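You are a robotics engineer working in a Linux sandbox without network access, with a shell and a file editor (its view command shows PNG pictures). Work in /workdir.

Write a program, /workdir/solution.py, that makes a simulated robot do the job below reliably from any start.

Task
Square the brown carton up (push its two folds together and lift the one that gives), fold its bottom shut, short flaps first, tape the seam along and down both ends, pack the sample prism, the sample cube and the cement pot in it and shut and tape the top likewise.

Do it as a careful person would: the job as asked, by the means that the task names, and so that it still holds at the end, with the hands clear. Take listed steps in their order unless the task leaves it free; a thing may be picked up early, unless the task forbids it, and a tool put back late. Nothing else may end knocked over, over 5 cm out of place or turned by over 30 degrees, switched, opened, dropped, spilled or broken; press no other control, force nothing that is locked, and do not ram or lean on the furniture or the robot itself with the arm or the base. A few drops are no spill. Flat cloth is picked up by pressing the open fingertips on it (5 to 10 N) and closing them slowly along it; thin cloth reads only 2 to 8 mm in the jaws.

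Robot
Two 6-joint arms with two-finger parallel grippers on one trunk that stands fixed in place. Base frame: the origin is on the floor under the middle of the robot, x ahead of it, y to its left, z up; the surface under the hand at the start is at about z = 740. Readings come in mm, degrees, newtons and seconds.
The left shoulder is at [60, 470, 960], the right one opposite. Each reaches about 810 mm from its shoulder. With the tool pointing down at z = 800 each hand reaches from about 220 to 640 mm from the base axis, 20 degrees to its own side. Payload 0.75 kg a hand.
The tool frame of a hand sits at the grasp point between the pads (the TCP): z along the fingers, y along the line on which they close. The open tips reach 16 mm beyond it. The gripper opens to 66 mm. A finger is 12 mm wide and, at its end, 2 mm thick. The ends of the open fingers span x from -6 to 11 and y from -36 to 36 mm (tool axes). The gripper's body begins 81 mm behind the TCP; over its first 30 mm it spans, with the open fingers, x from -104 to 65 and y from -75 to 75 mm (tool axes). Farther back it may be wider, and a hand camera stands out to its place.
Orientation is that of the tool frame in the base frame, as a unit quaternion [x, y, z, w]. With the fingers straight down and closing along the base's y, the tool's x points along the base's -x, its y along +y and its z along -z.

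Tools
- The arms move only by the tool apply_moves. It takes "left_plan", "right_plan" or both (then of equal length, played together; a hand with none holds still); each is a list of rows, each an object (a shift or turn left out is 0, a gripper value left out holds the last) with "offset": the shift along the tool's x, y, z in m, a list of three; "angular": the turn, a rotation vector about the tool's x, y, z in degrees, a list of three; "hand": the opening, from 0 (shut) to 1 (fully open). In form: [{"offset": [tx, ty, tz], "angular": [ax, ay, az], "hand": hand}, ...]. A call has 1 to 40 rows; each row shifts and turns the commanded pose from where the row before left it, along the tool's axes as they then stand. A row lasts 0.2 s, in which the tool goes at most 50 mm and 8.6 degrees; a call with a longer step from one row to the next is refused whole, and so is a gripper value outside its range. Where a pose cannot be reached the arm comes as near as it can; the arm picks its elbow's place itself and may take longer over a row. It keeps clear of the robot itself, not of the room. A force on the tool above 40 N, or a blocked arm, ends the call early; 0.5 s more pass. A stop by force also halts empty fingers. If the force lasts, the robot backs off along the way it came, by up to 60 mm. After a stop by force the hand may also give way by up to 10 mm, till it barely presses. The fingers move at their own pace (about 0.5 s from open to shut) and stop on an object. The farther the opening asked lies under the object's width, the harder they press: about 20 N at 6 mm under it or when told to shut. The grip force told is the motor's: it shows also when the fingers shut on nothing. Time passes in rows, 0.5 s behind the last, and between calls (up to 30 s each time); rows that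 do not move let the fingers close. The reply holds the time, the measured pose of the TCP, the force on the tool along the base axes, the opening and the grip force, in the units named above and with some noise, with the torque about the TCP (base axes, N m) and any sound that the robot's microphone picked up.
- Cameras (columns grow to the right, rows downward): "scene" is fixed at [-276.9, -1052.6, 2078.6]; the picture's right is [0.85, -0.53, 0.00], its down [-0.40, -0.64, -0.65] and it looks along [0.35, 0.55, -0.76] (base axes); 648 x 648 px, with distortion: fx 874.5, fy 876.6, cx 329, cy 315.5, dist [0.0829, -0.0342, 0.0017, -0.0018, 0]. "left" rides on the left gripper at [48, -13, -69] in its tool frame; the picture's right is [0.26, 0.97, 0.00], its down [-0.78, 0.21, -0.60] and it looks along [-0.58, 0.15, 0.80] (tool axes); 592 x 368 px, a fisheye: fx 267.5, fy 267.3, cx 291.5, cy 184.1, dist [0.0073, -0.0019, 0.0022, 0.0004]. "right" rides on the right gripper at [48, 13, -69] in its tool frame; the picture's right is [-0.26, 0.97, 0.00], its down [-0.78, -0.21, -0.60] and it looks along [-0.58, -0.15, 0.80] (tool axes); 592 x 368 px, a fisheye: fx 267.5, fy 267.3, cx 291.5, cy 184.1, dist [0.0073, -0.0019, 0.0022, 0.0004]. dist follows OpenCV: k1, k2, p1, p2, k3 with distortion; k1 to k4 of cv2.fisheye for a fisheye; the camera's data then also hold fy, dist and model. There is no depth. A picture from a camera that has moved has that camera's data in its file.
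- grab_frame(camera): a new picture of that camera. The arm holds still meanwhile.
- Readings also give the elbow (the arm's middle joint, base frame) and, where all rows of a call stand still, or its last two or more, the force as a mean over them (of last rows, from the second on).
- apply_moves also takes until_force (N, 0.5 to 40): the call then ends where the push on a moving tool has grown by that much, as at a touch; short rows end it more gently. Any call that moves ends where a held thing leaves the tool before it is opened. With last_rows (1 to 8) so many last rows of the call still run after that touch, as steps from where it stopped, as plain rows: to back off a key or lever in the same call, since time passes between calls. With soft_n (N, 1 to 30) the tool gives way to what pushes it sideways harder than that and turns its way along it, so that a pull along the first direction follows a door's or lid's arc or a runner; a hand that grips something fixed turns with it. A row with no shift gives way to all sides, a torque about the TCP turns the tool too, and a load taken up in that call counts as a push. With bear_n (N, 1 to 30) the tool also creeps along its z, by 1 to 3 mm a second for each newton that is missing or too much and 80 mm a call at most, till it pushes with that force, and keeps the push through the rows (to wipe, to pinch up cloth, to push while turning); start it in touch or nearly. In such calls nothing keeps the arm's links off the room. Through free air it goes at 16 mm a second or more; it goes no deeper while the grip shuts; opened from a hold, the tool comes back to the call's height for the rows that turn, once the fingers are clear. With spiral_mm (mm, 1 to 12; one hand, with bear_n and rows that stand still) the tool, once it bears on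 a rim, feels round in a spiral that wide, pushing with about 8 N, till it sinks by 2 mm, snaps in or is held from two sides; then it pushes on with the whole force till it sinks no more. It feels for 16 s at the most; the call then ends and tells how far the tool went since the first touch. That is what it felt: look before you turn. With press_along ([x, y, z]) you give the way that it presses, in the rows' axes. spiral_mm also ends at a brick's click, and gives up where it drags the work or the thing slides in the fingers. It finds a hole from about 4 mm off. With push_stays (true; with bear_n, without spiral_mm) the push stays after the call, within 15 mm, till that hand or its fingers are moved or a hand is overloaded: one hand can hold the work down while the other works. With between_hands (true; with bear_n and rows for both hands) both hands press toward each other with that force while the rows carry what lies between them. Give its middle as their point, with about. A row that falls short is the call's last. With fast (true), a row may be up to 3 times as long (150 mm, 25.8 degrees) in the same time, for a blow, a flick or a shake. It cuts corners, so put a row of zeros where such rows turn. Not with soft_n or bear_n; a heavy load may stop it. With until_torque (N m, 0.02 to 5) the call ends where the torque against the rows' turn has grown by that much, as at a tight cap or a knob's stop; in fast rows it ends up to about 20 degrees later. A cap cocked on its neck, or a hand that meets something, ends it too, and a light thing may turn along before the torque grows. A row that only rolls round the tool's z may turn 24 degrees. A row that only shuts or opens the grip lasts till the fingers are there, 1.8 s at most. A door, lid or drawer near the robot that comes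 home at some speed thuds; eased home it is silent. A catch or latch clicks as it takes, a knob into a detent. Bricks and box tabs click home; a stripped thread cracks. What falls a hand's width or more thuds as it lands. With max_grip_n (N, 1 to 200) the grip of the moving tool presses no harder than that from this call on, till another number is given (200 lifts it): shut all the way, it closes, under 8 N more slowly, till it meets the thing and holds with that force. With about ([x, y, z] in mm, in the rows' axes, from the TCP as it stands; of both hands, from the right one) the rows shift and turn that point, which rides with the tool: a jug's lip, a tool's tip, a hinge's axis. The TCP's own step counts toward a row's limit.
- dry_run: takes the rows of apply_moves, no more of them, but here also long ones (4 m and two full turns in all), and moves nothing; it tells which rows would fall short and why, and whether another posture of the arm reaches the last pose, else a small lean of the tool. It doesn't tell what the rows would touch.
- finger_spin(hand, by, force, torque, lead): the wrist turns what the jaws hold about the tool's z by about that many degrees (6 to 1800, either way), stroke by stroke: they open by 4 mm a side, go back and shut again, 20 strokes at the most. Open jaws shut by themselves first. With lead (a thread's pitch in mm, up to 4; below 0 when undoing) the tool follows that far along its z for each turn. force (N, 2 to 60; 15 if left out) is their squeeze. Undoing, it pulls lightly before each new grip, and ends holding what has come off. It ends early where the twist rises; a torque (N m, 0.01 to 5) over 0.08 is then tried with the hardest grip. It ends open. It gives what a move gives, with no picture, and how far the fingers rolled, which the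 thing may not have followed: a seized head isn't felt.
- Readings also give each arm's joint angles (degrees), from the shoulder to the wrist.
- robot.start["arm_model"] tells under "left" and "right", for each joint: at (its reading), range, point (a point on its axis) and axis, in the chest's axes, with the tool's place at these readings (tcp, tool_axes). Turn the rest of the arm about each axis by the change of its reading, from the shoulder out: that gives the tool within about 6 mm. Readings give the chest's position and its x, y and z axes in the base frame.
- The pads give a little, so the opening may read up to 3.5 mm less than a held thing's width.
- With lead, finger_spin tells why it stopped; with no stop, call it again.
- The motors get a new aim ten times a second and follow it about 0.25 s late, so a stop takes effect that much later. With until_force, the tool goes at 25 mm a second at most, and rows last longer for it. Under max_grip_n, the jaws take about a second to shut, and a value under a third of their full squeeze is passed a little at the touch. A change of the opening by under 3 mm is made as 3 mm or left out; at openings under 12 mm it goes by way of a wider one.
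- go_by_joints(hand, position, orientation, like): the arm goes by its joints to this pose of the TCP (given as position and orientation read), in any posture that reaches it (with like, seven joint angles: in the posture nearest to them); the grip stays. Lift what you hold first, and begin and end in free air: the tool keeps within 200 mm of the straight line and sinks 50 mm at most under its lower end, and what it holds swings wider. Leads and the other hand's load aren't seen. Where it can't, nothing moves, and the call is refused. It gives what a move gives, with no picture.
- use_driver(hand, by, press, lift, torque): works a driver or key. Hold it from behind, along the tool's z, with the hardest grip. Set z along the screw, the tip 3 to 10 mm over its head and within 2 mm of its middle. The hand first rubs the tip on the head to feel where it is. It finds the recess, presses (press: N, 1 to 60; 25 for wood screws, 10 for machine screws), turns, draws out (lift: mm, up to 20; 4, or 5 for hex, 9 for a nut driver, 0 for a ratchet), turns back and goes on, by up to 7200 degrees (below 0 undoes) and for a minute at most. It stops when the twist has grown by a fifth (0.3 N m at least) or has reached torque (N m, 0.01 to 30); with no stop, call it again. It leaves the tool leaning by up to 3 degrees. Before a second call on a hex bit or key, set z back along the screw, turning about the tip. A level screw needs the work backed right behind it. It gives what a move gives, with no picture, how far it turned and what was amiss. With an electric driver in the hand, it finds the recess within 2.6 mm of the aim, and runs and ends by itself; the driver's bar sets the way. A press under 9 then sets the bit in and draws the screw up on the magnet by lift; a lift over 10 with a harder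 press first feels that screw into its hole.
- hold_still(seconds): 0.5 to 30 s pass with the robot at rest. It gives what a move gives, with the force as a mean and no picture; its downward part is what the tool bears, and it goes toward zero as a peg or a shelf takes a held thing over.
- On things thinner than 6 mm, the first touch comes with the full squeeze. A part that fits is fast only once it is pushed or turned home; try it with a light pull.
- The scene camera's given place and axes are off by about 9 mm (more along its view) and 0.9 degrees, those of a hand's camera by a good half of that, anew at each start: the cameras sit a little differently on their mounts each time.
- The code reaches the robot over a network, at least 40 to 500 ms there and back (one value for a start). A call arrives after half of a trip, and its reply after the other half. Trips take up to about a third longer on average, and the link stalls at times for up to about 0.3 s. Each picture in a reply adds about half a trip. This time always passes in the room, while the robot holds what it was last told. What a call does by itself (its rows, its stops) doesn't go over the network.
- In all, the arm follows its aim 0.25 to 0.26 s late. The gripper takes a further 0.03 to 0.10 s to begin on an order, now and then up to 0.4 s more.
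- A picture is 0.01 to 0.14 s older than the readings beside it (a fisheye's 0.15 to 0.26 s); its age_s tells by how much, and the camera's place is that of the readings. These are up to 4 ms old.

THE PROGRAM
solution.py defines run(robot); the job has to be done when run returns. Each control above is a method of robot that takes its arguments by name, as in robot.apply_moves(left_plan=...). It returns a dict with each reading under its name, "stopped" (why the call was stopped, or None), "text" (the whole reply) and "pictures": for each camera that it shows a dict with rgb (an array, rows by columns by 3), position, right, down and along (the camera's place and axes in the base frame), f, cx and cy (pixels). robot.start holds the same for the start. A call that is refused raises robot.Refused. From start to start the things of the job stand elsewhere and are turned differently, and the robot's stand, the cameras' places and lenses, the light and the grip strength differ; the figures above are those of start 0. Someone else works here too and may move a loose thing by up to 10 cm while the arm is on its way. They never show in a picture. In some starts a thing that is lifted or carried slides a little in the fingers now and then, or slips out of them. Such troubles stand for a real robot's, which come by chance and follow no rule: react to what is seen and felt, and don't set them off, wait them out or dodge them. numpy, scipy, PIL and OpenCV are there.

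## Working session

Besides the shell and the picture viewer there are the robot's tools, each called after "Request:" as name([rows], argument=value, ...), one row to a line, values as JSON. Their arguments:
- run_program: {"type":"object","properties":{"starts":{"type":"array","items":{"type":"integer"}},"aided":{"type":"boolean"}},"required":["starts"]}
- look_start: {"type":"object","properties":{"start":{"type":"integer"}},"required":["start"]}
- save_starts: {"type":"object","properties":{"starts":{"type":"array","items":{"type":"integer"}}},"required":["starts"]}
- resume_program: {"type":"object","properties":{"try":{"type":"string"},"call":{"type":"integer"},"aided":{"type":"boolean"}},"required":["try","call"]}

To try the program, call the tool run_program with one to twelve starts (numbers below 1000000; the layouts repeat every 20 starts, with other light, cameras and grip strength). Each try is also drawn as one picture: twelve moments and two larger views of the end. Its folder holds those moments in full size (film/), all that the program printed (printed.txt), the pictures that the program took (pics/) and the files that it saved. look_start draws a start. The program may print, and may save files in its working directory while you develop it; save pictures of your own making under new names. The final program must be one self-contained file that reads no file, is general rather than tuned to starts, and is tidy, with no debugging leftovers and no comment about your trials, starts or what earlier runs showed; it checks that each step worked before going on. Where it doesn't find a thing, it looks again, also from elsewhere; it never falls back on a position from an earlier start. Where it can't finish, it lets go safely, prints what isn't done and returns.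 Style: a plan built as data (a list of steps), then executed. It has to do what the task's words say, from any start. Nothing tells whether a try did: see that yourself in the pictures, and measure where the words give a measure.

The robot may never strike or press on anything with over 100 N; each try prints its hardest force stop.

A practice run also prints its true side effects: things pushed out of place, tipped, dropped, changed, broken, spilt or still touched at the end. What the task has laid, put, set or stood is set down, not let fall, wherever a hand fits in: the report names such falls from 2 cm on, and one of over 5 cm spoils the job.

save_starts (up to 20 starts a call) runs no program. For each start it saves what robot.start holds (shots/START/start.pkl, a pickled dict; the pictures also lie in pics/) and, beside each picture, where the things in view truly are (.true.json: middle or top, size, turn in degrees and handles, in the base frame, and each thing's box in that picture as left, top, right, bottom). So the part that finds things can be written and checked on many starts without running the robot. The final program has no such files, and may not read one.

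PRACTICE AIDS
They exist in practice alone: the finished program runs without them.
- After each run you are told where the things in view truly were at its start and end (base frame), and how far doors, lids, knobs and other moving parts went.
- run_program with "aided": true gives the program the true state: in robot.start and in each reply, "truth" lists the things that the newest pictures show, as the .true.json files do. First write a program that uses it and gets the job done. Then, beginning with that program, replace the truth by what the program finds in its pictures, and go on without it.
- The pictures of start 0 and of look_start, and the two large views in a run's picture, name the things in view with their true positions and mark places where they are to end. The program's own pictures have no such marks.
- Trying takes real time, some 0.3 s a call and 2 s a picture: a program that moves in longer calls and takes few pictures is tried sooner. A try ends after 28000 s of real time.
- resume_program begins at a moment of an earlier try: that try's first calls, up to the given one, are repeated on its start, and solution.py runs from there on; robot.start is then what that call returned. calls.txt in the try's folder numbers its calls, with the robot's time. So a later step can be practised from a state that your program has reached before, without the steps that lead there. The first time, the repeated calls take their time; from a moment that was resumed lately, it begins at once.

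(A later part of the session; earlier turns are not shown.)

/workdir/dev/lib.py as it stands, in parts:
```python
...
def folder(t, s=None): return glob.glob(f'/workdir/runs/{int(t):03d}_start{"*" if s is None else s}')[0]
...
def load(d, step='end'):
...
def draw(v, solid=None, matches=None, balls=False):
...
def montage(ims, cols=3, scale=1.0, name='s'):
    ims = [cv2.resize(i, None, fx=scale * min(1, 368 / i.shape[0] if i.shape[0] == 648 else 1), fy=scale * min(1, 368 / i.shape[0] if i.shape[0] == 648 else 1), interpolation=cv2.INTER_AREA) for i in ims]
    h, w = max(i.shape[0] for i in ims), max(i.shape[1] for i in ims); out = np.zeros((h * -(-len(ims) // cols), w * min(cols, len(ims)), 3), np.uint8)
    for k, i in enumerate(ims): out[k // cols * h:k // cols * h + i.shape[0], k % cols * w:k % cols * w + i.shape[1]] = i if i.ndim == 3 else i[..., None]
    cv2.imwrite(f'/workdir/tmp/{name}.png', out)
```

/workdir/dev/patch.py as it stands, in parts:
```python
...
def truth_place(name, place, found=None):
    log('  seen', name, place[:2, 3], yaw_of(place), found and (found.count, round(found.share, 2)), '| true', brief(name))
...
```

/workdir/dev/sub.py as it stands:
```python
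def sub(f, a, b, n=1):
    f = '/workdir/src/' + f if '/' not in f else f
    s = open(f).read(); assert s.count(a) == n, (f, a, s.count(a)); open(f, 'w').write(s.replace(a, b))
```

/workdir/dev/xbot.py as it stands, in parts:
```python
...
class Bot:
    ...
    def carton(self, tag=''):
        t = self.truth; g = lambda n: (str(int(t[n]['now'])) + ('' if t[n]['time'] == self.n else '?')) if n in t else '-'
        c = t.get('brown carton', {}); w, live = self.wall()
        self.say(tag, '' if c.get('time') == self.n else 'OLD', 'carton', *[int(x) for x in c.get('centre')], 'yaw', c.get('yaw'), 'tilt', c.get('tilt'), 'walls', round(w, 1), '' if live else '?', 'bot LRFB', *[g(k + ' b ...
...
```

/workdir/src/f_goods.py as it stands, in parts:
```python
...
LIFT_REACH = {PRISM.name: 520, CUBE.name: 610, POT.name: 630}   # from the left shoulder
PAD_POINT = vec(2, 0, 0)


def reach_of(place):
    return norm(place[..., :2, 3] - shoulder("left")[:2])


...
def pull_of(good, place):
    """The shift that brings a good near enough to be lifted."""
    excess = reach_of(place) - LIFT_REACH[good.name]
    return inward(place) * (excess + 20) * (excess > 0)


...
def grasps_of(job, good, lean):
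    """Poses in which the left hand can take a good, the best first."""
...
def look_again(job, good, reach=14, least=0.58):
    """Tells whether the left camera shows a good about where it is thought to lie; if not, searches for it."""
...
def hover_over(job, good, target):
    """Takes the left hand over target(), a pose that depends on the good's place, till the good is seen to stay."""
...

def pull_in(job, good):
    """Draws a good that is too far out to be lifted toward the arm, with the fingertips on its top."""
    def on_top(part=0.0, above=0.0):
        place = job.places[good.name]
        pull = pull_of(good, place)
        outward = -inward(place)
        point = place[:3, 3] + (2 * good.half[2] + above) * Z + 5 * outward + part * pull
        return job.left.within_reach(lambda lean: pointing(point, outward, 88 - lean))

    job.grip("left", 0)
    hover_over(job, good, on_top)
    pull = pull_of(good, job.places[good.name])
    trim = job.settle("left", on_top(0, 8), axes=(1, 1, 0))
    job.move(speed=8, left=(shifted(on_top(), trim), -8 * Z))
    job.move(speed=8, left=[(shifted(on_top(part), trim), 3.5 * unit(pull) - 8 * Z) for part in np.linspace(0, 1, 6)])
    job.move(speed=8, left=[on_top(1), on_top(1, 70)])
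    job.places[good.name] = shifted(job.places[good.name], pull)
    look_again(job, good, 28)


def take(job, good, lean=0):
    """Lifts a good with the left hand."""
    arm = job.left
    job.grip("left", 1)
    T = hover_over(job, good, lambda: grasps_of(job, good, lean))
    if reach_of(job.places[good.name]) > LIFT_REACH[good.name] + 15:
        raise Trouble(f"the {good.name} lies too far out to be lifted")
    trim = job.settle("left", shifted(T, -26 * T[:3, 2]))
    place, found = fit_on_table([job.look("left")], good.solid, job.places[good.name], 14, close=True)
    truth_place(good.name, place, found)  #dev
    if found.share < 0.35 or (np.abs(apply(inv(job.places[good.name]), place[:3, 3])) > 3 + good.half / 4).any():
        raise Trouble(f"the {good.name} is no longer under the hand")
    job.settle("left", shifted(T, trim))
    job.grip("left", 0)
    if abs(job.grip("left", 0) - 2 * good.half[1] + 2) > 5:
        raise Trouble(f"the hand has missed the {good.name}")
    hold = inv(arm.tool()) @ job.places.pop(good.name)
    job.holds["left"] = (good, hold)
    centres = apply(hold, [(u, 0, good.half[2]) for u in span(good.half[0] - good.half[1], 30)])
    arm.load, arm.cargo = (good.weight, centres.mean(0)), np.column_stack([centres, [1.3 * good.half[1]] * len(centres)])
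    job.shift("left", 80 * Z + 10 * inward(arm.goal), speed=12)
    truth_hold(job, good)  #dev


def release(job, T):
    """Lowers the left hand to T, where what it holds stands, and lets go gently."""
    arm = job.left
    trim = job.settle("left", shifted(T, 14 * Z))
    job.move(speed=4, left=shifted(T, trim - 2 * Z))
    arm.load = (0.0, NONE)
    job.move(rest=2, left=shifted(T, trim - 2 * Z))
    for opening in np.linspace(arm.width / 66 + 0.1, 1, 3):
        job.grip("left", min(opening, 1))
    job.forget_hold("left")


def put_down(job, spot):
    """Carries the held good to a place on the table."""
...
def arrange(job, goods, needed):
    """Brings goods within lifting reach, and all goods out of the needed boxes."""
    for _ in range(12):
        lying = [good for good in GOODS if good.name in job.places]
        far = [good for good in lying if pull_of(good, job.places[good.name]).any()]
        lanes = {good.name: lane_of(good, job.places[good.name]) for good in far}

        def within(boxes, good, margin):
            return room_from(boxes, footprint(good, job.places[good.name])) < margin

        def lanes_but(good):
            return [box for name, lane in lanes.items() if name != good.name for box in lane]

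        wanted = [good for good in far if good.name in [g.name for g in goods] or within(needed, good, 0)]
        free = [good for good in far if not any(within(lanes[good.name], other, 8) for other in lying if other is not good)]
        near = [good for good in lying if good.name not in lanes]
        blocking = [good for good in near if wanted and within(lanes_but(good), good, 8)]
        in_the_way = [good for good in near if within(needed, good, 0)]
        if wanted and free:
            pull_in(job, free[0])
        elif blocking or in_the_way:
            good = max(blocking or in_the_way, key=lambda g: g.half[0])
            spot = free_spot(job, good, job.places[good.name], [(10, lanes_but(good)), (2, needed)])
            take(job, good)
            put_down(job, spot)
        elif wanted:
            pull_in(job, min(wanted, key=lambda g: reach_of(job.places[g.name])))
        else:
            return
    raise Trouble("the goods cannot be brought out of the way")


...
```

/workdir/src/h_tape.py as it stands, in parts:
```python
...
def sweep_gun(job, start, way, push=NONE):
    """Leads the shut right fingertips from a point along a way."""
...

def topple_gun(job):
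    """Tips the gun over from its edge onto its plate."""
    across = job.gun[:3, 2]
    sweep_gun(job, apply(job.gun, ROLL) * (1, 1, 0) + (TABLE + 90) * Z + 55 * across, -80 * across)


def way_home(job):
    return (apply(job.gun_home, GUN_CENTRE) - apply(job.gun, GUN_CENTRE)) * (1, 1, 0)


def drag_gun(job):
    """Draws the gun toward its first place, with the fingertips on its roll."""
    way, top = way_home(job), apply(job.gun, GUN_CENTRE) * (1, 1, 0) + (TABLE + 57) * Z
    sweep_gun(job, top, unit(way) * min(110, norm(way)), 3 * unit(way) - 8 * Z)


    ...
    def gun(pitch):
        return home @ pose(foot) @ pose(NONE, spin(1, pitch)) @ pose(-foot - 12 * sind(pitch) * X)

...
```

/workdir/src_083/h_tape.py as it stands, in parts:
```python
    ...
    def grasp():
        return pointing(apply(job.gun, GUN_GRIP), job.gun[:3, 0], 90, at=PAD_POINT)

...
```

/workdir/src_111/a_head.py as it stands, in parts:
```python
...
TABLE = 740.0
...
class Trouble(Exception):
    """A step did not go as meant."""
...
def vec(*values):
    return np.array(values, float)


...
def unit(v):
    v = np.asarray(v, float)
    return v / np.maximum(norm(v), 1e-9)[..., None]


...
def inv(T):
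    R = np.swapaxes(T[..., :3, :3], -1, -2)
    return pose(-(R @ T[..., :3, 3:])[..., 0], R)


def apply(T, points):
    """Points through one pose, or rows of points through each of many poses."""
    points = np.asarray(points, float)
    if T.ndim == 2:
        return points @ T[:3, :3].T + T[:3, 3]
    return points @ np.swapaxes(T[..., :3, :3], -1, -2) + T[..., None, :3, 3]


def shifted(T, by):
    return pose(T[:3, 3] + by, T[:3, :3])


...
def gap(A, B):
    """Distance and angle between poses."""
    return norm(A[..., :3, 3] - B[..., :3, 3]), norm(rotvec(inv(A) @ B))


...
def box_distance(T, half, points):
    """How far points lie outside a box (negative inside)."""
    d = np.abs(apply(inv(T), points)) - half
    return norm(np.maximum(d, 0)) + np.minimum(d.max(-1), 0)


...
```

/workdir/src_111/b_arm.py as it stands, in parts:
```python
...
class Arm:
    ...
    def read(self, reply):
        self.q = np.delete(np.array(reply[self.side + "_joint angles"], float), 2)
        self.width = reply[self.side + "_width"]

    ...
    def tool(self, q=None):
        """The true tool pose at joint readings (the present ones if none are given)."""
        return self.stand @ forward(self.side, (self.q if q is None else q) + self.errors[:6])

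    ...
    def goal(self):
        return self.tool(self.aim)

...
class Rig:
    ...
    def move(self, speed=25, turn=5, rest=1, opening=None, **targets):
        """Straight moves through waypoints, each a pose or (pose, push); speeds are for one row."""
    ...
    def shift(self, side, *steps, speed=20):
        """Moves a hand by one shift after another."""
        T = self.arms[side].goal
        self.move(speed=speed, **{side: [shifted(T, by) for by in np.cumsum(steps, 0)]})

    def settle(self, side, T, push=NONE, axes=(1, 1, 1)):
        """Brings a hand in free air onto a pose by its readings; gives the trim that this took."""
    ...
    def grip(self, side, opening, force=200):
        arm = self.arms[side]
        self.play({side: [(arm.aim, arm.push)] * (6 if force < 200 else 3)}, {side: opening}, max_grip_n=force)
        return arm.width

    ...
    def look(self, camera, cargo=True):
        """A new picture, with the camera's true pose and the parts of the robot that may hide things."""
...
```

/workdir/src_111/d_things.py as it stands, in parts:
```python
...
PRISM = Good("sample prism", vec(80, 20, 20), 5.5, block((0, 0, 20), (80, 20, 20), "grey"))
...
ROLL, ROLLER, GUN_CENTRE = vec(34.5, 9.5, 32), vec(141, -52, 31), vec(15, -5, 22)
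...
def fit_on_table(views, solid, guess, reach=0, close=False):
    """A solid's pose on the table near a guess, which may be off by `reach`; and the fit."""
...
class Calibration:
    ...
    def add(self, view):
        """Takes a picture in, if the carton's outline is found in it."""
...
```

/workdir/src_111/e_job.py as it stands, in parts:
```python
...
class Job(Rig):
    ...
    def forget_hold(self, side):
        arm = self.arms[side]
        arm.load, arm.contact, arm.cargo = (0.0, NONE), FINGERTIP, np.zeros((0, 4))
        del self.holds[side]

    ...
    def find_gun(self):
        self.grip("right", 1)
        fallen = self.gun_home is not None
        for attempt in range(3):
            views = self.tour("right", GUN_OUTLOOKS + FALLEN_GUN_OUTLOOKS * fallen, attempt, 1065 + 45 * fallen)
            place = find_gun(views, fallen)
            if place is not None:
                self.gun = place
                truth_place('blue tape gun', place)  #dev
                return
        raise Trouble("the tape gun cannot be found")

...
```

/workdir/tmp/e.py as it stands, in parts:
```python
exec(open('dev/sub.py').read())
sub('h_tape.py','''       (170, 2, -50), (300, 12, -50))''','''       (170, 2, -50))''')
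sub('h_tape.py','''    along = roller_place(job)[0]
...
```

```bash
cd /workdir; awk '/===== gun back again/{f=1} f' runs/112_start51/log.txt | grep -v "carton upright" | cut -c1-190 | head -50
```

```text
[1041] ===== gun back again clock 1511 cpu 207
[1044]   ! {'stopped': 'stopped in row 10 (right hand): the held thing left the tool; the commanded pose is now the measured one'}
[1045] TROUBLE stopped in row 10 (right hand): the held thing left the tool
[1045] ===== gun back again clock 1524 cpu 207
[1046]   let go False [-15.96 -64.4  150.91]
[1073]    gun [ 448.62 -629.63  788.5 ] 7.56 [ 0.36 -0.93  0.  ] 504 0.64 [-215, -75, -103, -97, -87, -52, 148, -76, -253, -126]
[1073]     leaning [(-161, -19), (-150, -21), (-27, -24), (-33, -21), (-65, -26), (190, -20), (188, -20), (-83, -24)]
[1073]     on roll 340 504 0.64
[1073]   seen blue tape gun [ 448.62 -629.63] 7.56 None | true cent [445.0, -595.0, 789.0] yaw 8.0 tilt 90
[1090]    gun [ 442.16 -677.07  788.5 ] -8.38 [ 0.36 -0.93  0.  ] 427 0.68 [-202, -89, -59, -80, -68, -63, 143, -72, -77, 0]
[1090]     leaning [(-109, -19), (10, -21), (-17, -20), (16, -22), (-40, -29), (98, -23), (170, -21), (185, -21)]
[1090]     on roll 233 427 0.68
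[1090]   seen blue tape gun [ 442.16 -677.07] -8.38 None | true cent [448.0, -641.0, 789.0] yaw -8.0 tilt 90
[1107]    gun [ 423.67 -717.43  788.5 ] -23.84 [ 0.36 -0.93  0.  ] 500 0.66 [-116, -116, -60, -91, -9, -62, 160, -62, -68, -84]
[1107]     leaning [(-31, -16), (25, -23), (93, -22), (54, -22), (0, -27), (143, -21), (170, -21), (144, -21)]
[1107]     on roll 314 500 0.66
[1107]   seen blue tape gun [ 423.67 -717.43] -23.84 None | true cent [437.0, -685.0, 789.0] yaw -24.0 tilt 90
[1124]    gun [ 399.12 -755.91  788.5 ] -34.25 [ 0.36 -0.93  0.  ] 415 0.74 [-129, -89, -37, -82, -8, -71, 162, -70, -75, -70]
[1124]     leaning [(38, -15), (37, -18), (80, -18), (47, -28), (50, -26), (182, -20), (180, -20), (187, -20)]
[1124]     on roll 192 415 0.74
[1124]   seen blue tape gun [ 399.12 -755.91] -34.25 None | true cent [418.0, -725.0, 789.0] yaw -33.0 tilt 90
[1141]    gun [ 362.58 -791.46  788.5 ] -43.74 [ 0.36 -0.93  0.  ] 273 0.71 [-58, -84, -20, -80, -6, -67, 99, -45, -98, -43]
[1141]     leaning [(31, -17), (23, -22), (40, -19), (36, -23), (58, -24), (118, -20), (101, -20), (102, -20)]
[1141]     on roll 127 273 0.71
[1141]   seen blue tape gun [ 362.58 -791.46] -43.74 None | true cent [387.0, -763.0, 789.0] yaw -43.0 tilt 90
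[1158]    gun [ 321.36 -821.36  788.5 ] -53.22 [ 0.36 -0.93  0.  ] 148 0.62 [-49, -70, -23, -60, 22, -56, 41, -28, -7, 0]
[1158]     leaning [(-28, -32), (34, -27), (50, -1), (-21, 11), (-10, 8), (27, -31), (43, -24), (44, -24)]
[1158]     on roll 60 148 0.62
[1158]   seen blue tape gun [ 321.36 -821.36] -53.22 None | true cent [350.0, -796.0, 789.0] yaw -52.0 tilt 90 OLD3
[1175]    gun [ 275.49 -837.04  788.5 ] -69.02 [ 0.36 -0.93  0.  ] 165 0.66 [-12, -77, -29, -79, 15, -69, 52, -49, -49, -176]
[1175]     leaning [(11, -19), (37, -24), (25, -3), (-32, -38), (-18, 15), (7, -40), (32, -25), (-42, 23)]
[1175]     on roll 84 165 0.66
[1175]   seen blue tape gun [ 275.49 -837.04] -69.02 None | true cent [309.0, -819.0, 789.0] yaw -68.0 tilt 88 OLD3
[1179]   ! {'heard': 'thud'}
[1194]    gun [ 852.67 -647.62  796.  ] -40.5 [ 0.06  0.   -1.  ] 0 0.0 [-150, -132, -78, 0, -136, 0, 0, 0, 0, 0]
[1194]     leaning [(-98, 10), (-2, 50), (0, -38), (0, -38), (-80, 0), (-26, 8), (0, -38), (0, 12)]
[1194]     on roll 0 0 0.0
[1208]    gun [ 883.21 -638.36  796.  ] -44.0 [ 0.06  0.   -1.  ] 0 0.0 [-120, -44, -84, 0, -67, -100, -29, -7, -62, -53]
[1208]     leaning [(-22, 59), (-37, 41), (-21, 44), (0, -38), (-69, 48), (-117, 45), (-74, 42), (-26, 57)]
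[1208]     on roll 0 0 0.0
[1223]    gun [383.92 -94.09 786.  ] -100.0 [0.12 0.99 0.  ] 69 0.56 [-6, 0, -15, 0, 13, -39, -1, -29, -1, 0]
[1223]     leaning [(-21, 37), (1, 28), (0, 31), (0, 31), (5, 31), (-58, 38), (-8, -17), (-13, 6)]
[1223]     on roll 83 69 0.56
[1223] TROUBLE the tape gun cannot be found
[1223] ===== gun back again clock 2035 cpu 570
[1224]   let go False [-163.35    6.33  213.97]
[1252]    gun [ 66.25 -25.02 740.  ] 154.5 [0. 0. 1.] 0 0.0 [-57, 0, -46, 0, -46, 0, -43, 0, -67, 0]
[1252]     leaning [(-130, 35), (-20, 56), (9, 28), (-66, 14), (-28, 20), (-50, 33), (-40, 13), (-37, 2)]
[1252]     on roll 177 163 0.48
[1266]    gun [ 905.65 -635.73  740.  ] -79.5 [0. 0. 1.] 0 0.0 [-119, 0, -86, 0, -66, 0, -52, -5, -118, -43]
```

View /workdir/runs/112_start51/film.png

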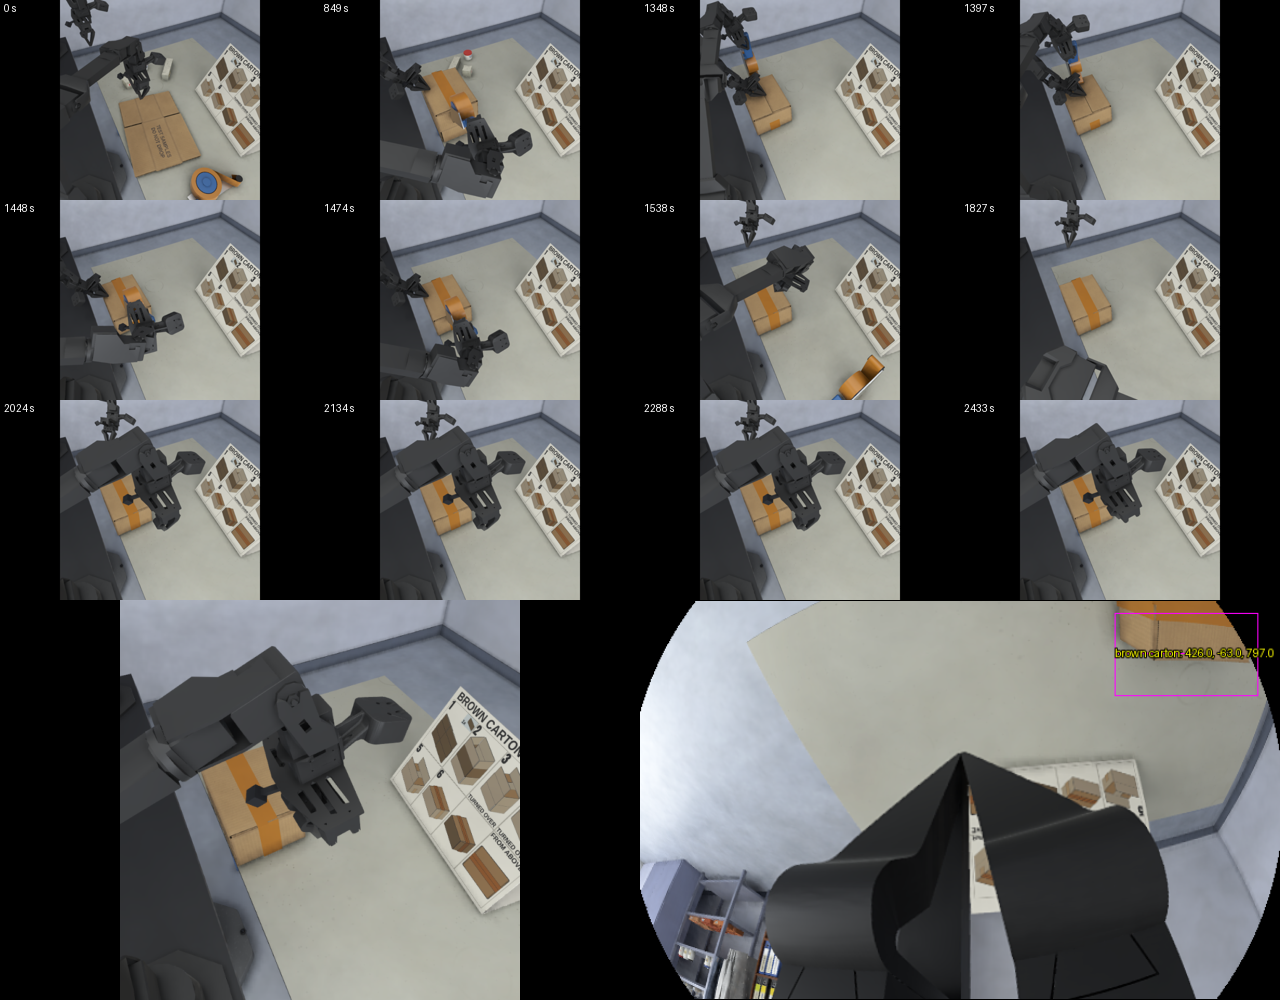

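```bash
cd /workdir; awk '/===== gun back again/{f=1} f' runs/112_start51/log.txt | grep "seen blue\|stopped\|TROUBLE" | cut -c1-150 | tail -8; awk '/===== make room/{f=1} /===== open/{f=0} f' runs/112_start47/log.txt | grep "aside\|TROUBLE\|held" | cut -c1-130 | head -64;  awk '/===== make room/{f=1} /===== open/{f=0} f' runs/112_start47/log.txt | grep "seen" | head -12 | cut -c1-130
```

```text
[1175]   seen blue tape gun [ 275.49 -837.04] -69.02 None | true cent [309.0, -819.0, 789.0] yaw -68.0 tilt 88 OLD3
[1223] TROUBLE the tape gun cannot be found
[1281] TROUBLE the tape gun cannot be found
[1339]   seen blue tape gun [384.94 -97.74] -101.01 None | true cent [309.0, -819.0, 789.0] yaw -68.0 tilt 88 OLD161
[1343]   ! {'stopped': 'stopped in row 15 (right hand): the force on the tool passed its limit at 43 N (the readings are from after the stop); the com
[1344] TROUBLE stopped in row 15 (right hand): the force on the tool passed its limit at 43 N (the readings are from after the stop)
[1363]   ! {'stopped': 'stopped in row 16 (right hand): the force on the tool passed its limit at 40 N (the readings are from after the stop); the com
[1364] TROUBLE stopped in row 16 (right hand): the force on the tool passed its limit at 40 N (the readings are from after the stop)
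[1339] TROUBLE the goods cannot be brought out of the way
[1380] TROUBLE the sample prism lies too far out to be lifted
[1424]   held sample prism [409.36 101.78 841.28] width 39.7 | true cent [402.0, 99.0, 840.0] yaw -65.0 tilt 1
[1424]   aside sample prism [320. 250.] 4.76
[1451]   held sample prism [312.39 256.62 838.27] width 39.7 | true cent [307.0, 259.0, 837.0] yaw 5.0 tilt 0
[1451]   aside sample prism [320. 250.] 4.76
[1481]   held sample prism [315.46 253.56 839.6 ] width 39.7 | true cent [309.0, 255.0, 839.0] yaw 5.0 tilt 0
[1481]   aside sample prism [320. 250.] 4.76
[1508]   ! {'stopped': 'stopped in row 7 (left hand): the held thing left the tool; the commanded pose is now the measured one'}
[1509] TROUBLE stopped in row 7 (left hand): the held thing left the tool
[1555]   held sample prism [310.77 245.17 839.  ] width 39.7 | true cent [305.0, 248.0, 838.0] yaw 4.0 tilt 0
[1555]   aside sample prism [320. 250.] 4.76
[1580]   held sample prism [313.74 258.95 838.76] width 39.7 | true cent [308.0, 262.0, 838.0] yaw 5.0 tilt 0
[1580]   aside sample prism [320. 250.] 4.76
[150]   seen sample prism [464.13  46.09] 115.68 (80, 0.89) | true cent [466.0, 32.0, 760.0] yaw -65.0 tilt 0
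[166]   seen sample prism [473.42  30.68] 114.67 None | true cent [466.0, 32.0, 760.0] yaw -65.0 tilt 0
[169]   seen sample prism [468.06  39.16] 115.74 (77, 0.89) | true cent [466.0, 32.0, 760.0] yaw -65.0 tilt 0
[177]   seen sample prism [422.05 102.54] 115.67 (64, 0.73) | true cent [430.0, 71.0, 760.0] yaw -65.0 tilt 0
[182]   seen sample cube [610.54  39.48] 44.4 (56, 0.72) | true cent [611.0, 36.0, 765.0] yaw -141.0 tilt 0
[191]   seen sample cube [497.38  81.57] 46.23 (12, 0.16) | true cent [589.0, 63.0, 765.0] yaw -133.0 tilt 90
[244]   seen sample cube [595.98  63.79] 45.8 None | true cent [589.0, 63.0, 765.0] yaw -133.0 tilt 90
[248]   seen sample cube [590.91  65.82] 46.42 (40, 0.49) | true cent [589.0, 63.0, 765.0] yaw -133.0 tilt 90
[301]   seen sample cube [596.6   63.82] 45.35 None | true cent [589.0, 63.0, 765.0] yaw -133.0 tilt 90
[304]   seen sample cube [590.14  67.14] 46.86 (37, 0.46) | true cent [589.0, 63.0, 765.0] yaw -133.0 tilt 90
[357]   seen sample cube [596.4   63.78] 45.81 None | true cent [589.0, 63.0, 765.0] yaw -133.0 tilt 90
[360]   seen sample cube [590.77  66.81] 46.4 (37, 0.45) | true cent [589.0, 63.0, 765.0] yaw -133.0 tilt 90
```

```bash
cd /workdir; awk '/===== survey/{f=1} /===== open/{f=0} f' runs/112_start47/log.txt | grep "seen\|aside\|TROUBLE" | awk '{n++; if (n<8 || (n>14 && n<22) || n>58) print}' | cut -c1-125 | head -60; cat > tmp/v.py <<'EOF'
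exec(open('/workdir/dev/lib.py').read())
job, views = load(folder(112, 47), 'open')
sel = [v for v in views if v.camera == 'left' and v.n in (150, 169, 177, 182, 191, 248)]
montage([draw(v) for v in sel], 3, 0.75)
print([v.n for v in sel])
EOF
python3 tmp/v.py
```

```text
[134]   seen cement pot [467.14 191.62] 12.7 None | true cent [461.0, 192.0, 763.0] yaw -106.0 tilt 0
[134]   seen sample prism [474.9   30.57] 115.03 None | true cent [466.0, 32.0, 760.0] yaw -65.0 tilt 0
[134]   seen sample cube [618.36  35.2 ] 39.61 None | true cent [611.0, 36.0, 765.0] yaw -141.0 tilt 0
[144]   seen blue tape gun [ 428.65 -699.69] 4.37 None | true cent [417.0, -700.0, 769.0] yaw 4.0 tilt 0
[150]   seen sample prism [464.13  46.09] 115.68 (80, 0.89) | true cent [466.0, 32.0, 760.0] yaw -65.0 tilt 0
[166]   seen sample prism [473.42  30.68] 114.67 None | true cent [466.0, 32.0, 760.0] yaw -65.0 tilt 0
[169]   seen sample prism [468.06  39.16] 115.74 (77, 0.89) | true cent [466.0, 32.0, 760.0] yaw -65.0 tilt 0
[357]   seen sample cube [596.4   63.78] 45.81 None | true cent [589.0, 63.0, 765.0] yaw -133.0 tilt 90
[360]   seen sample cube [590.77  66.81] 46.4 (37, 0.45) | true cent [589.0, 63.0, 765.0] yaw -133.0 tilt 90
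[367]   seen sample cube [499.84  82.27] 52.86 (13, 0.12) | true cent [587.0, 65.0, 765.0] yaw -133.0 tilt 90
[420]   seen sample cube [594.41  65.39] 45.45 None | true cent [587.0, 65.0, 765.0] yaw -133.0 tilt 90
[424]   seen sample cube [588.83  68.1 ] 46.5 (38, 0.48) | true cent [587.0, 65.0, 765.0] yaw -133.0 tilt 90
[477]   seen sample cube [594.19  65.97] 45.71 None | true cent [587.0, 65.0, 765.0] yaw -133.0 tilt 90
[480]   seen sample cube [588.35  69.21] 46.59 (39, 0.49) | true cent [587.0, 65.0, 765.0] yaw -133.0 tilt 90
[1339] TROUBLE the goods cannot be brought out of the way
[1359]   seen sample prism [432.45  79.91] 115.0 (66, 0.81) | true cent [430.0, 71.0, 760.0] yaw -65.0 tilt 0
[1376]   seen sample prism [438.4   69.04] 115.12 None | true cent [430.0, 71.0, 760.0] yaw -65.0 tilt 0
[1380]   seen sample prism [434.76  72.66] 115.28 (75, 1.0) | true cent [430.0, 71.0, 760.0] yaw -65.0 tilt 0
[1380] TROUBLE the sample prism lies too far out to be lifted
[1401]   seen sample prism [431.99  78.85] 115.65 (81, 0.92) | true cent [430.0, 71.0, 760.0] yaw -65.0 tilt 0
[1407]   seen sample prism [412.24  99.32] 115.88 (65, 0.76) | true cent [410.0, 93.0, 760.0] yaw -65.0 tilt 0
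[1411]   seen sample prism [414.9   95.08] 115.08 (81, 1.0) | true cent [410.0, 93.0, 760.0] yaw -65.0 tilt 0
[1417]   seen sample prism [415.09  94.36] 115.22 (74, 0.93) | true cent [410.0, 93.0, 760.0] yaw -65.0 tilt 0
[1424]   aside sample prism [320. 250.] 4.76
[1436]   seen sample prism [320.71 248.65] -175.45 (79, 1.0) | true cent [316.0, 253.0, 760.0] yaw 5.0 tilt 0
[1440]   seen sample prism [320.4  248.96] -175.45 (79, 1.0) | true cent [316.0, 253.0, 760.0] yaw 5.0 tilt 0
[1446]   seen sample prism [319.23 248.99] -175.37 (76, 0.97) | true cent [316.0, 253.0, 760.0] yaw 5.0 tilt 0
[1451]   aside sample prism [320. 250.] 4.76
[1464]   seen sample prism [321.37 246.29] -175.33 (79, 1.0) | true cent [317.0, 250.0, 760.0] yaw 5.0 tilt 0
[1468]   seen sample prism [322.52 246.76] -175.4 (79, 1.0) | true cent [317.0, 250.0, 760.0] yaw 5.0 tilt 0
[1474]   seen sample prism [322.68 246.38] -175.33 (79, 1.0) | true cent [317.0, 250.0, 760.0] yaw 5.0 tilt 0
[1481]   aside sample prism [320. 250.] 4.76
[1494]   seen sample prism [321.66 248.58] -175.44 (79, 1.0) | true cent [318.0, 252.0, 760.0] yaw 5.0 tilt 0
[1498]   seen sample prism [322.16 248.82] -175.45 (79, 1.0) | true cent [318.0, 252.0, 760.0] yaw 5.0 tilt 0
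[1503]   seen sample prism [323.32 248.55] -175.46 (79, 1.0) | true cent [318.0, 252.0, 760.0] yaw 5.0 tilt 0
[1509] TROUBLE stopped in row 7 (left hand): the held thing left the tool
[1539]   seen sample prism [320.7  238.99] 4.35 None | true cent [314.0, 240.0, 760.0] yaw 4.0 tilt 0
[1544]   seen sample prism [318.91 236.65] 4.24 (77, 1.0) | true cent [314.0, 240.0, 760.0] yaw 4.0 tilt 0
[1550]   seen sample prism [318.75 236.89] 4.29 (80, 1.0) | true cent [314.0, 240.0, 760.0] yaw 4.0 tilt 0
[1555]   aside sample prism [320. 250.] 4.76
[1568]   seen sample prism [321.7  248.97] 5.08 (79, 0.99) | true cent [318.0, 253.0, 760.0] yaw 5.0 tilt 0
[1572]   seen sample prism [322.37 249.1 ] 4.9 (79, 1.0) | true cent [318.0, 253.0, 760.0] yaw 5.0 tilt 0
[1576]   seen sample prism [322.35 249.24] 5.1 (78, 0.99) | true cent [318.0, 253.0, 760.0] yaw 5.0 tilt 0
[1580]   aside sample prism [320. 250.] 4.76
[1593]   seen sample prism [322.19 249.56] 4.51 (80, 1.0) | true cent [317.0, 254.0, 760.0] yaw 5.0 tilt 0
[150, 169, 177, 182, 191, 248]
```

View /workdir/tmp/s.png

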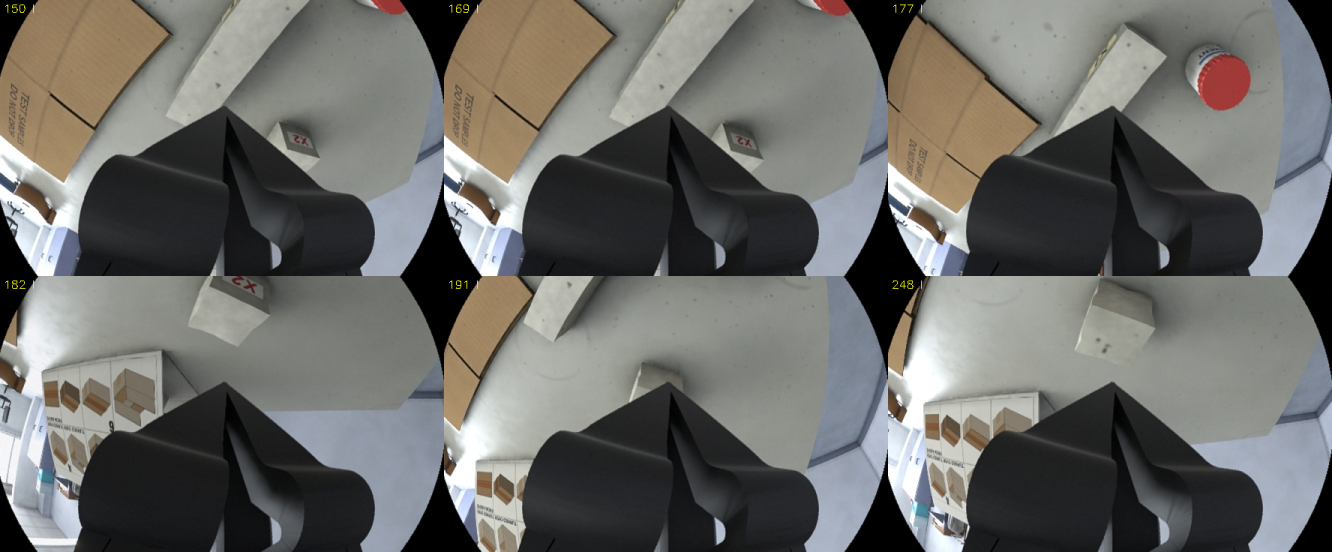

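```bash
cd /workdir; for r in 106_start27 111_start59 112_start51 111_start45 112_start56; do echo $r; awk '/===== make room/{f=1} /===== open/{f=0} f' runs/$r/log.txt | grep "seen\|aside\|TROUBLE" | sed -E 's/seen (sample |cement )?//; s/yaw.*tilt/t/; s/true cent//' | cut -c1-95 | head -7; done;  awk '/===== make room/{f=1} /===== open/{f=0} f' runs/112_start47/log.txt | grep "seen sample cube" | awk '{print $1, $(NF-6), $(NF-5)}' | uniq -f1 | tr '\n' ' '; grep -n "^\[\(159[3-9]\|16[0-9][0-9]\)\].*=====" runs/112_start47/log.txt | head -3; awk '/===== pack cube/{f=1} /===== pack pot/{f=0} f' runs/112_start47/log.txt | grep "seen\|held" | cut -c1-120
```

```text
106_start27
[147]   prism [465.73  47.92] 115.39 (81, 0.9) |  [466.0, 32.0, 760.0] t 0
[163]   prism [472.72  34.52] 114.55 None |  [466.0, 32.0, 760.0] t 0
[167]   prism [474.99  30.45] 115.44 (73, 0.84) |  [466.0, 32.0, 760.0] t 0
[176]   prism [405.05 107.31] 115.56 (74, 0.86) |  [399.0, 104.0, 760.0] t 0
[181]   cube [612.72  40.93] 44.09 (63, 0.73) |  [611.0, 36.0, 765.0] t 0
[188]   cube [528.55 107.95] 37.15 (87, 0.81) |  [524.0, 104.0, 765.0] t 0
[194]   prism [404.45 107.79] 114.65 (78, 0.99) |  [399.0, 104.0, 760.0] t 0
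111_start59
[142]   prism [413.65 -17.08] 157.86 (49, 0.91) |  [418.0, -19.0, 760.0] t 0
[151]   prism [349.66  64.74] 157.9 (49, 0.92) |  [361.0, 61.0, 760.0] t 0
[155]   pot [464.87  83.9 ] -6.14 (54, 1.0) |  [469.0, 83.0, 763.0] t 0
[161]   pot [464.39  83.3 ] -17.56 (52, 1.0) |  [469.0, 83.0, 763.0] t 0
[165]   aside cement pot [450. 130.] -41.08
[178]   pot [450.29 129.62] -48.13 (52, 1.0) |  [454.0, 128.0, 763.0] t 0
[182]   cube [588.33  49.11] 8.25 (82, 0.8) |  [592.0, 47.0, 765.0] t 0
112_start51
[143]   pot [541.5  182.69] -17.75 (56, 1.0) |  [538.0, 189.0, 763.0] t 0
[149]   pot [540.73 182.82] -10.82 (52, 1.0) |  [538.0, 189.0, 763.0] t 0
[153]   aside cement pot [610. 270.] -19.98
[166]   pot [613.53 270.34] -28.98 (54, 1.0) |  [609.0, 278.0, 763.0] t 0
[170]   prism [660.33  92.11] 50.97 (143, 0.99) |  [659.0, 99.0, 760.0] t 0
[179]   prism [487.96 203.71] 51.0 (143, 0.89) |  [484.0, 209.0, 760.0] t 0
[183]   cube [406.26  88.44] 9.44 (70, 0.83) |  [403.0, 93.0, 765.0] t 0
111_start45
[145]   cube [390.54  41.39] 60.61 (64, 0.76) |  [393.0, 43.0, 765.0] t 0
[151]   cube [390.82  42.  ] 61.14 (58, 0.69) |  [393.0, 43.0, 765.0] t 0
[158]   aside sample cube [440. 220.] -33.34
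[171]   cube [441.6  218.29] 55.92 (64, 0.76) |  [445.0, 220.0, 765.0] t 0
[176]   prism [565.6   37.99] 16.77 (86, 0.87) |  [571.0, 40.0, 760.0] t 0
[185]   prism [454.11 136.43] 11.97 (59, 0.84) |  [456.0, 138.0, 760.0] t 0
[190]   prism [450.31 135.63] 13.92 (72, 1.0) |  [456.0, 138.0, 760.0] t 0
112_start56
[146]   prism [588.33 117.64] 122.88 (63, 0.88) |  [582.0, 134.0, 760.0] t 0
[152]   prism [502.62 203.25] 121.46 (43, 0.56) |  [523.0, 172.0, 760.0] t 0
[169]   prism [525.92 163.87] 120.42 None |  [523.0, 172.0, 760.0] t 0
[173]   prism [526.44 162.27] 120.92 (67, 0.94) |  [523.0, 172.0, 760.0] t 0
[179]   prism [495.69 198.29] 121.17 (63, 0.84) |  [505.0, 183.0, 760.0] t 0
[184]   pot [343.25 135.52] -0.38 (58, 1.0) |  [341.0, 141.0, 763.0] t 0
[188]   pot [344.09 135.3 ] -13.36 (52, 1.0) |  [341.0, 141.0, 763.0] t 0
[182] [611.0, 36.0, [191] [589.0, 63.0, [367] [587.0, 65.0, [542] [585.0, 67.0, [717] [583.0, 68.0, [837] [580.0, 72.0, [1021] [574.0, 78.0, [1143] [559.0, 90.0, [1208] [557.0, 92.0, [1272] [550.0, 98.0, [1339] [541.0, 104.0, 405:[1594] ===== open clock 2369 cpu 226
[2237]   seen sample cube [543.41 108.88] 49.1 (46, 0.55) | true cent [541.0, 104.0, 765.0] yaw -132.0 tilt 90
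[2293]   seen sample cube [549.72 104.09] 46.54 None | true cent [541.0, 104.0, 765.0] yaw -132.0 tilt 90
[2296]   seen sample cube [545.44 106.13] 49.47 (54, 0.64) | true cent [541.0, 104.0, 765.0] yaw -132.0 tilt 90
[2301]   seen sample cube [543.46 104.72] 48.14 (40, 0.48) | true cent [541.0, 104.0, 765.0] yaw -132.0 tilt 90
[2308]   held sample cube [534.4  111.59 842.92] width 49.6 | true cent [527.0, 109.0, 842.0] yaw -131.0 tilt 90
[2328]   seen sample cube [318.72 -92.86] -0.59 None | true cent [310.0, -96.0, 771.0] yaw 179.0 tilt 95
```

```bash
cd /workdir; python3 - <<'EOF'
exec(open('dev/sub.py').read())
sub('f_goods.py','''def pull_in(job, good):
    """Draws a good that is too far out to be lifted toward the arm, with the fingertips on its top."""
''','''def grasp(job, good, lean=0, reach=np.inf):
    """Closes the left hand on a good that lies within a reach."""
    job.grip("left", 1)
    T = hover_over(job, good, lambda: grasps_of(job, good, lean))
    if reach_of(job.places[good.name]) > reach:
        raise Trouble(f"the {good.name} lies too far out to be lifted")
    trim = job.settle("left", shifted(T, -26 * T[:3, 2]))
    place, found = fit_on_table([job.look("left")], good.solid, job.places[good.name], 14, close=True)
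    truth_place(good.name, place, found)  #dev
    if found.share < 0.35 or (np.abs(apply(inv(job.places[good.name]), place[:3, 3])) > 3 + good.half / 4).any():
        raise Trouble(f"the {good.name} is no longer under the hand")
    job.settle("left", shifted(T, trim))
    job.grip("left", 0)
    if abs(job.grip("left", 0) - 2 * good.half[1] + 2) > 5:
        raise Trouble(f"the hand has missed the {good.name}")


def drag_in_jaws(job, good):
    grasp(job, good)
    pull = pull_of(good, job.places[good.name])
    job.shift("left", pull, speed=8)
    open_gently(job)
    job.places[good.name] = shifted(job.places[good.name], pull)
    job.shift("left", -70 * job.left.goal[:3, 2])


def drag_by_top(job, good):
''',1)
sub('f_goods.py','''    job.move(speed=8, left=(shifted(on_top(), trim), -8 * Z))
    job.move(speed=8, left=[(shifted(on_top(part), trim), 3.5 * unit(pull) - 8 * Z) for part in np.linspace(0, 1, 6)])
    job.move(speed=8, left=[on_top(1), on_top(1, 70)])
    job.places[good.name] = shifted(job.places[good.name], pull)
    look_again(job, good, 28)
''','''    job.move(speed=8, left=(shifted(on_top(), trim), -14 * Z))
    job.move(speed=8, left=[(shifted(on_top(part), trim), 5.5 * unit(pull) - 14 * Z) for part in np.linspace(0, 1, 6)])
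    job.move(speed=8, left=[on_top(1), on_top(1, 70)])
    job.places[good.name] = shifted(job.places[good.name], pull)


def pull_in(job, good):
    """Draws a good that is too far out to be lifted toward the arm: in the jaws if they reach it, else by its top."""
    in_reach = good is not PRISM and reach_of(job.places[good.name]) < GRASP_REACH
    (drag_in_jaws if in_reach else drag_by_top)(job, good)
    look_again(job, good, 28)
''',1)
s=open('src/f_goods.py').read()
a=s.index('''    job.grip("left", 1)
    T = hover_over(job, good, lambda: grasps_of(job, good, lean))''', s.index('def take(job'))
b=s.index('    hold = inv(arm.tool()) @ job.places.pop')
s=s[:a]+'    grasp(job, good, lean, LIFT_REACH[good.name] + 15)\n'+s[b:]
open('src/f_goods.py','w').write(s)
sub('f_goods.py','''    for opening in np.linspace(arm.width / 66 + 0.1, 1, 3):
        job.grip("left", min(opening, 1))
    job.forget_hold("left")
''','''    open_gently(job)
    job.forget_hold("left")
''',1)
sub('f_goods.py','''def drag_in_jaws(job, good):''','''def open_gently(job):
    for opening in np.linspace(job.left.width / 66 + 0.1, 1, 3):
        job.grip("left", min(opening, 1))


def drag_in_jaws(job, good):''',1)
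sub('f_goods.py','''PAD_POINT = vec(2, 0, 0)
''','''GRASP_REACH = 685                                       # up to which the jaws get hold of a cube, however it is turned
PAD_POINT = vec(2, 0, 0)
''',1)
sub('f_goods.py','''    """Brings goods within lifting reach, and all goods out of the needed boxes."""
    for _ in range(12):''','''    """Brings goods within lifting reach, and all goods out of the needed boxes as far as there is room."""
    put_at, settled = {}, set()
    for _ in range(14):''',1)
sub('f_goods.py','''        near = [good for good in lying if good.name not in lanes]''','''        near = [good for good in lying if good.name not in {*lanes, *settled}]''',1)
sub('f_goods.py','''            take(job, good)
            put_down(job, spot)
''','''            if good.name in put_at and gap(spot, put_at[good.name])[0] < 15:
                settled.add(good.name)
                continue
            take(job, good)
            put_down(job, spot)
            put_at[good.name] = spot
''',1)
sub('h_tape.py','''def topple_gun(job):
    """Tips the gun over from its edge onto its plate."""
    across = job.gun[:3, 2]
    sweep_gun(job, apply(job.gun, ROLL) * (1, 1, 0) + (TABLE + 90) * Z + 55 * across, -80 * across)


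def way_home(job):
    return (apply(job.gun_home, GUN_CENTRE) - apply(job.gun, GUN_CENTRE)) * (1, 1, 0)
''','''def way_home(job):
    return (apply(job.gun_home, GUN_CENTRE) - apply(job.gun, GUN_CENTRE)) * (1, 1, 0)


def topple_gun(job):
    """Tips the gun over by the top of its roll: onto its plate, unless that takes it far from its first place."""
    way = -job.gun[:3, 2] * (-1 if way_home(job) @ job.gun[:3, 2] > 120 else 1)
    sweep_gun(job, apply(job.gun, ROLL) + 52 * Z + 6 * way, 58 * way, way - 7 * Z)
''',1)
sub('e_job.py','''            if place is not None:
                self.gun = place
''','''            if place is not None and box_distance(*self.carton.bounds, apply(place, ROLL)) > 0:
                self.gun = place
''',1)
EOF
grep -n -A6 "def box_distance" src/a_head.py;  dev/build from 112:51 "gun back again#1" upset
```

```text
146:def box_distance(T, half, points):
147-    """How far points lie outside a box (negative inside)."""
148-    d = np.abs(apply(inv(T), points)) - half
149-    return norm(np.maximum(d, 0)) + np.minimum(d.max(-1), 0)
150-
151-
152-def robust_fit(residuals, x, sigma, scale, rounds=3):
runs/112_start51 call 1045 gun back again
```

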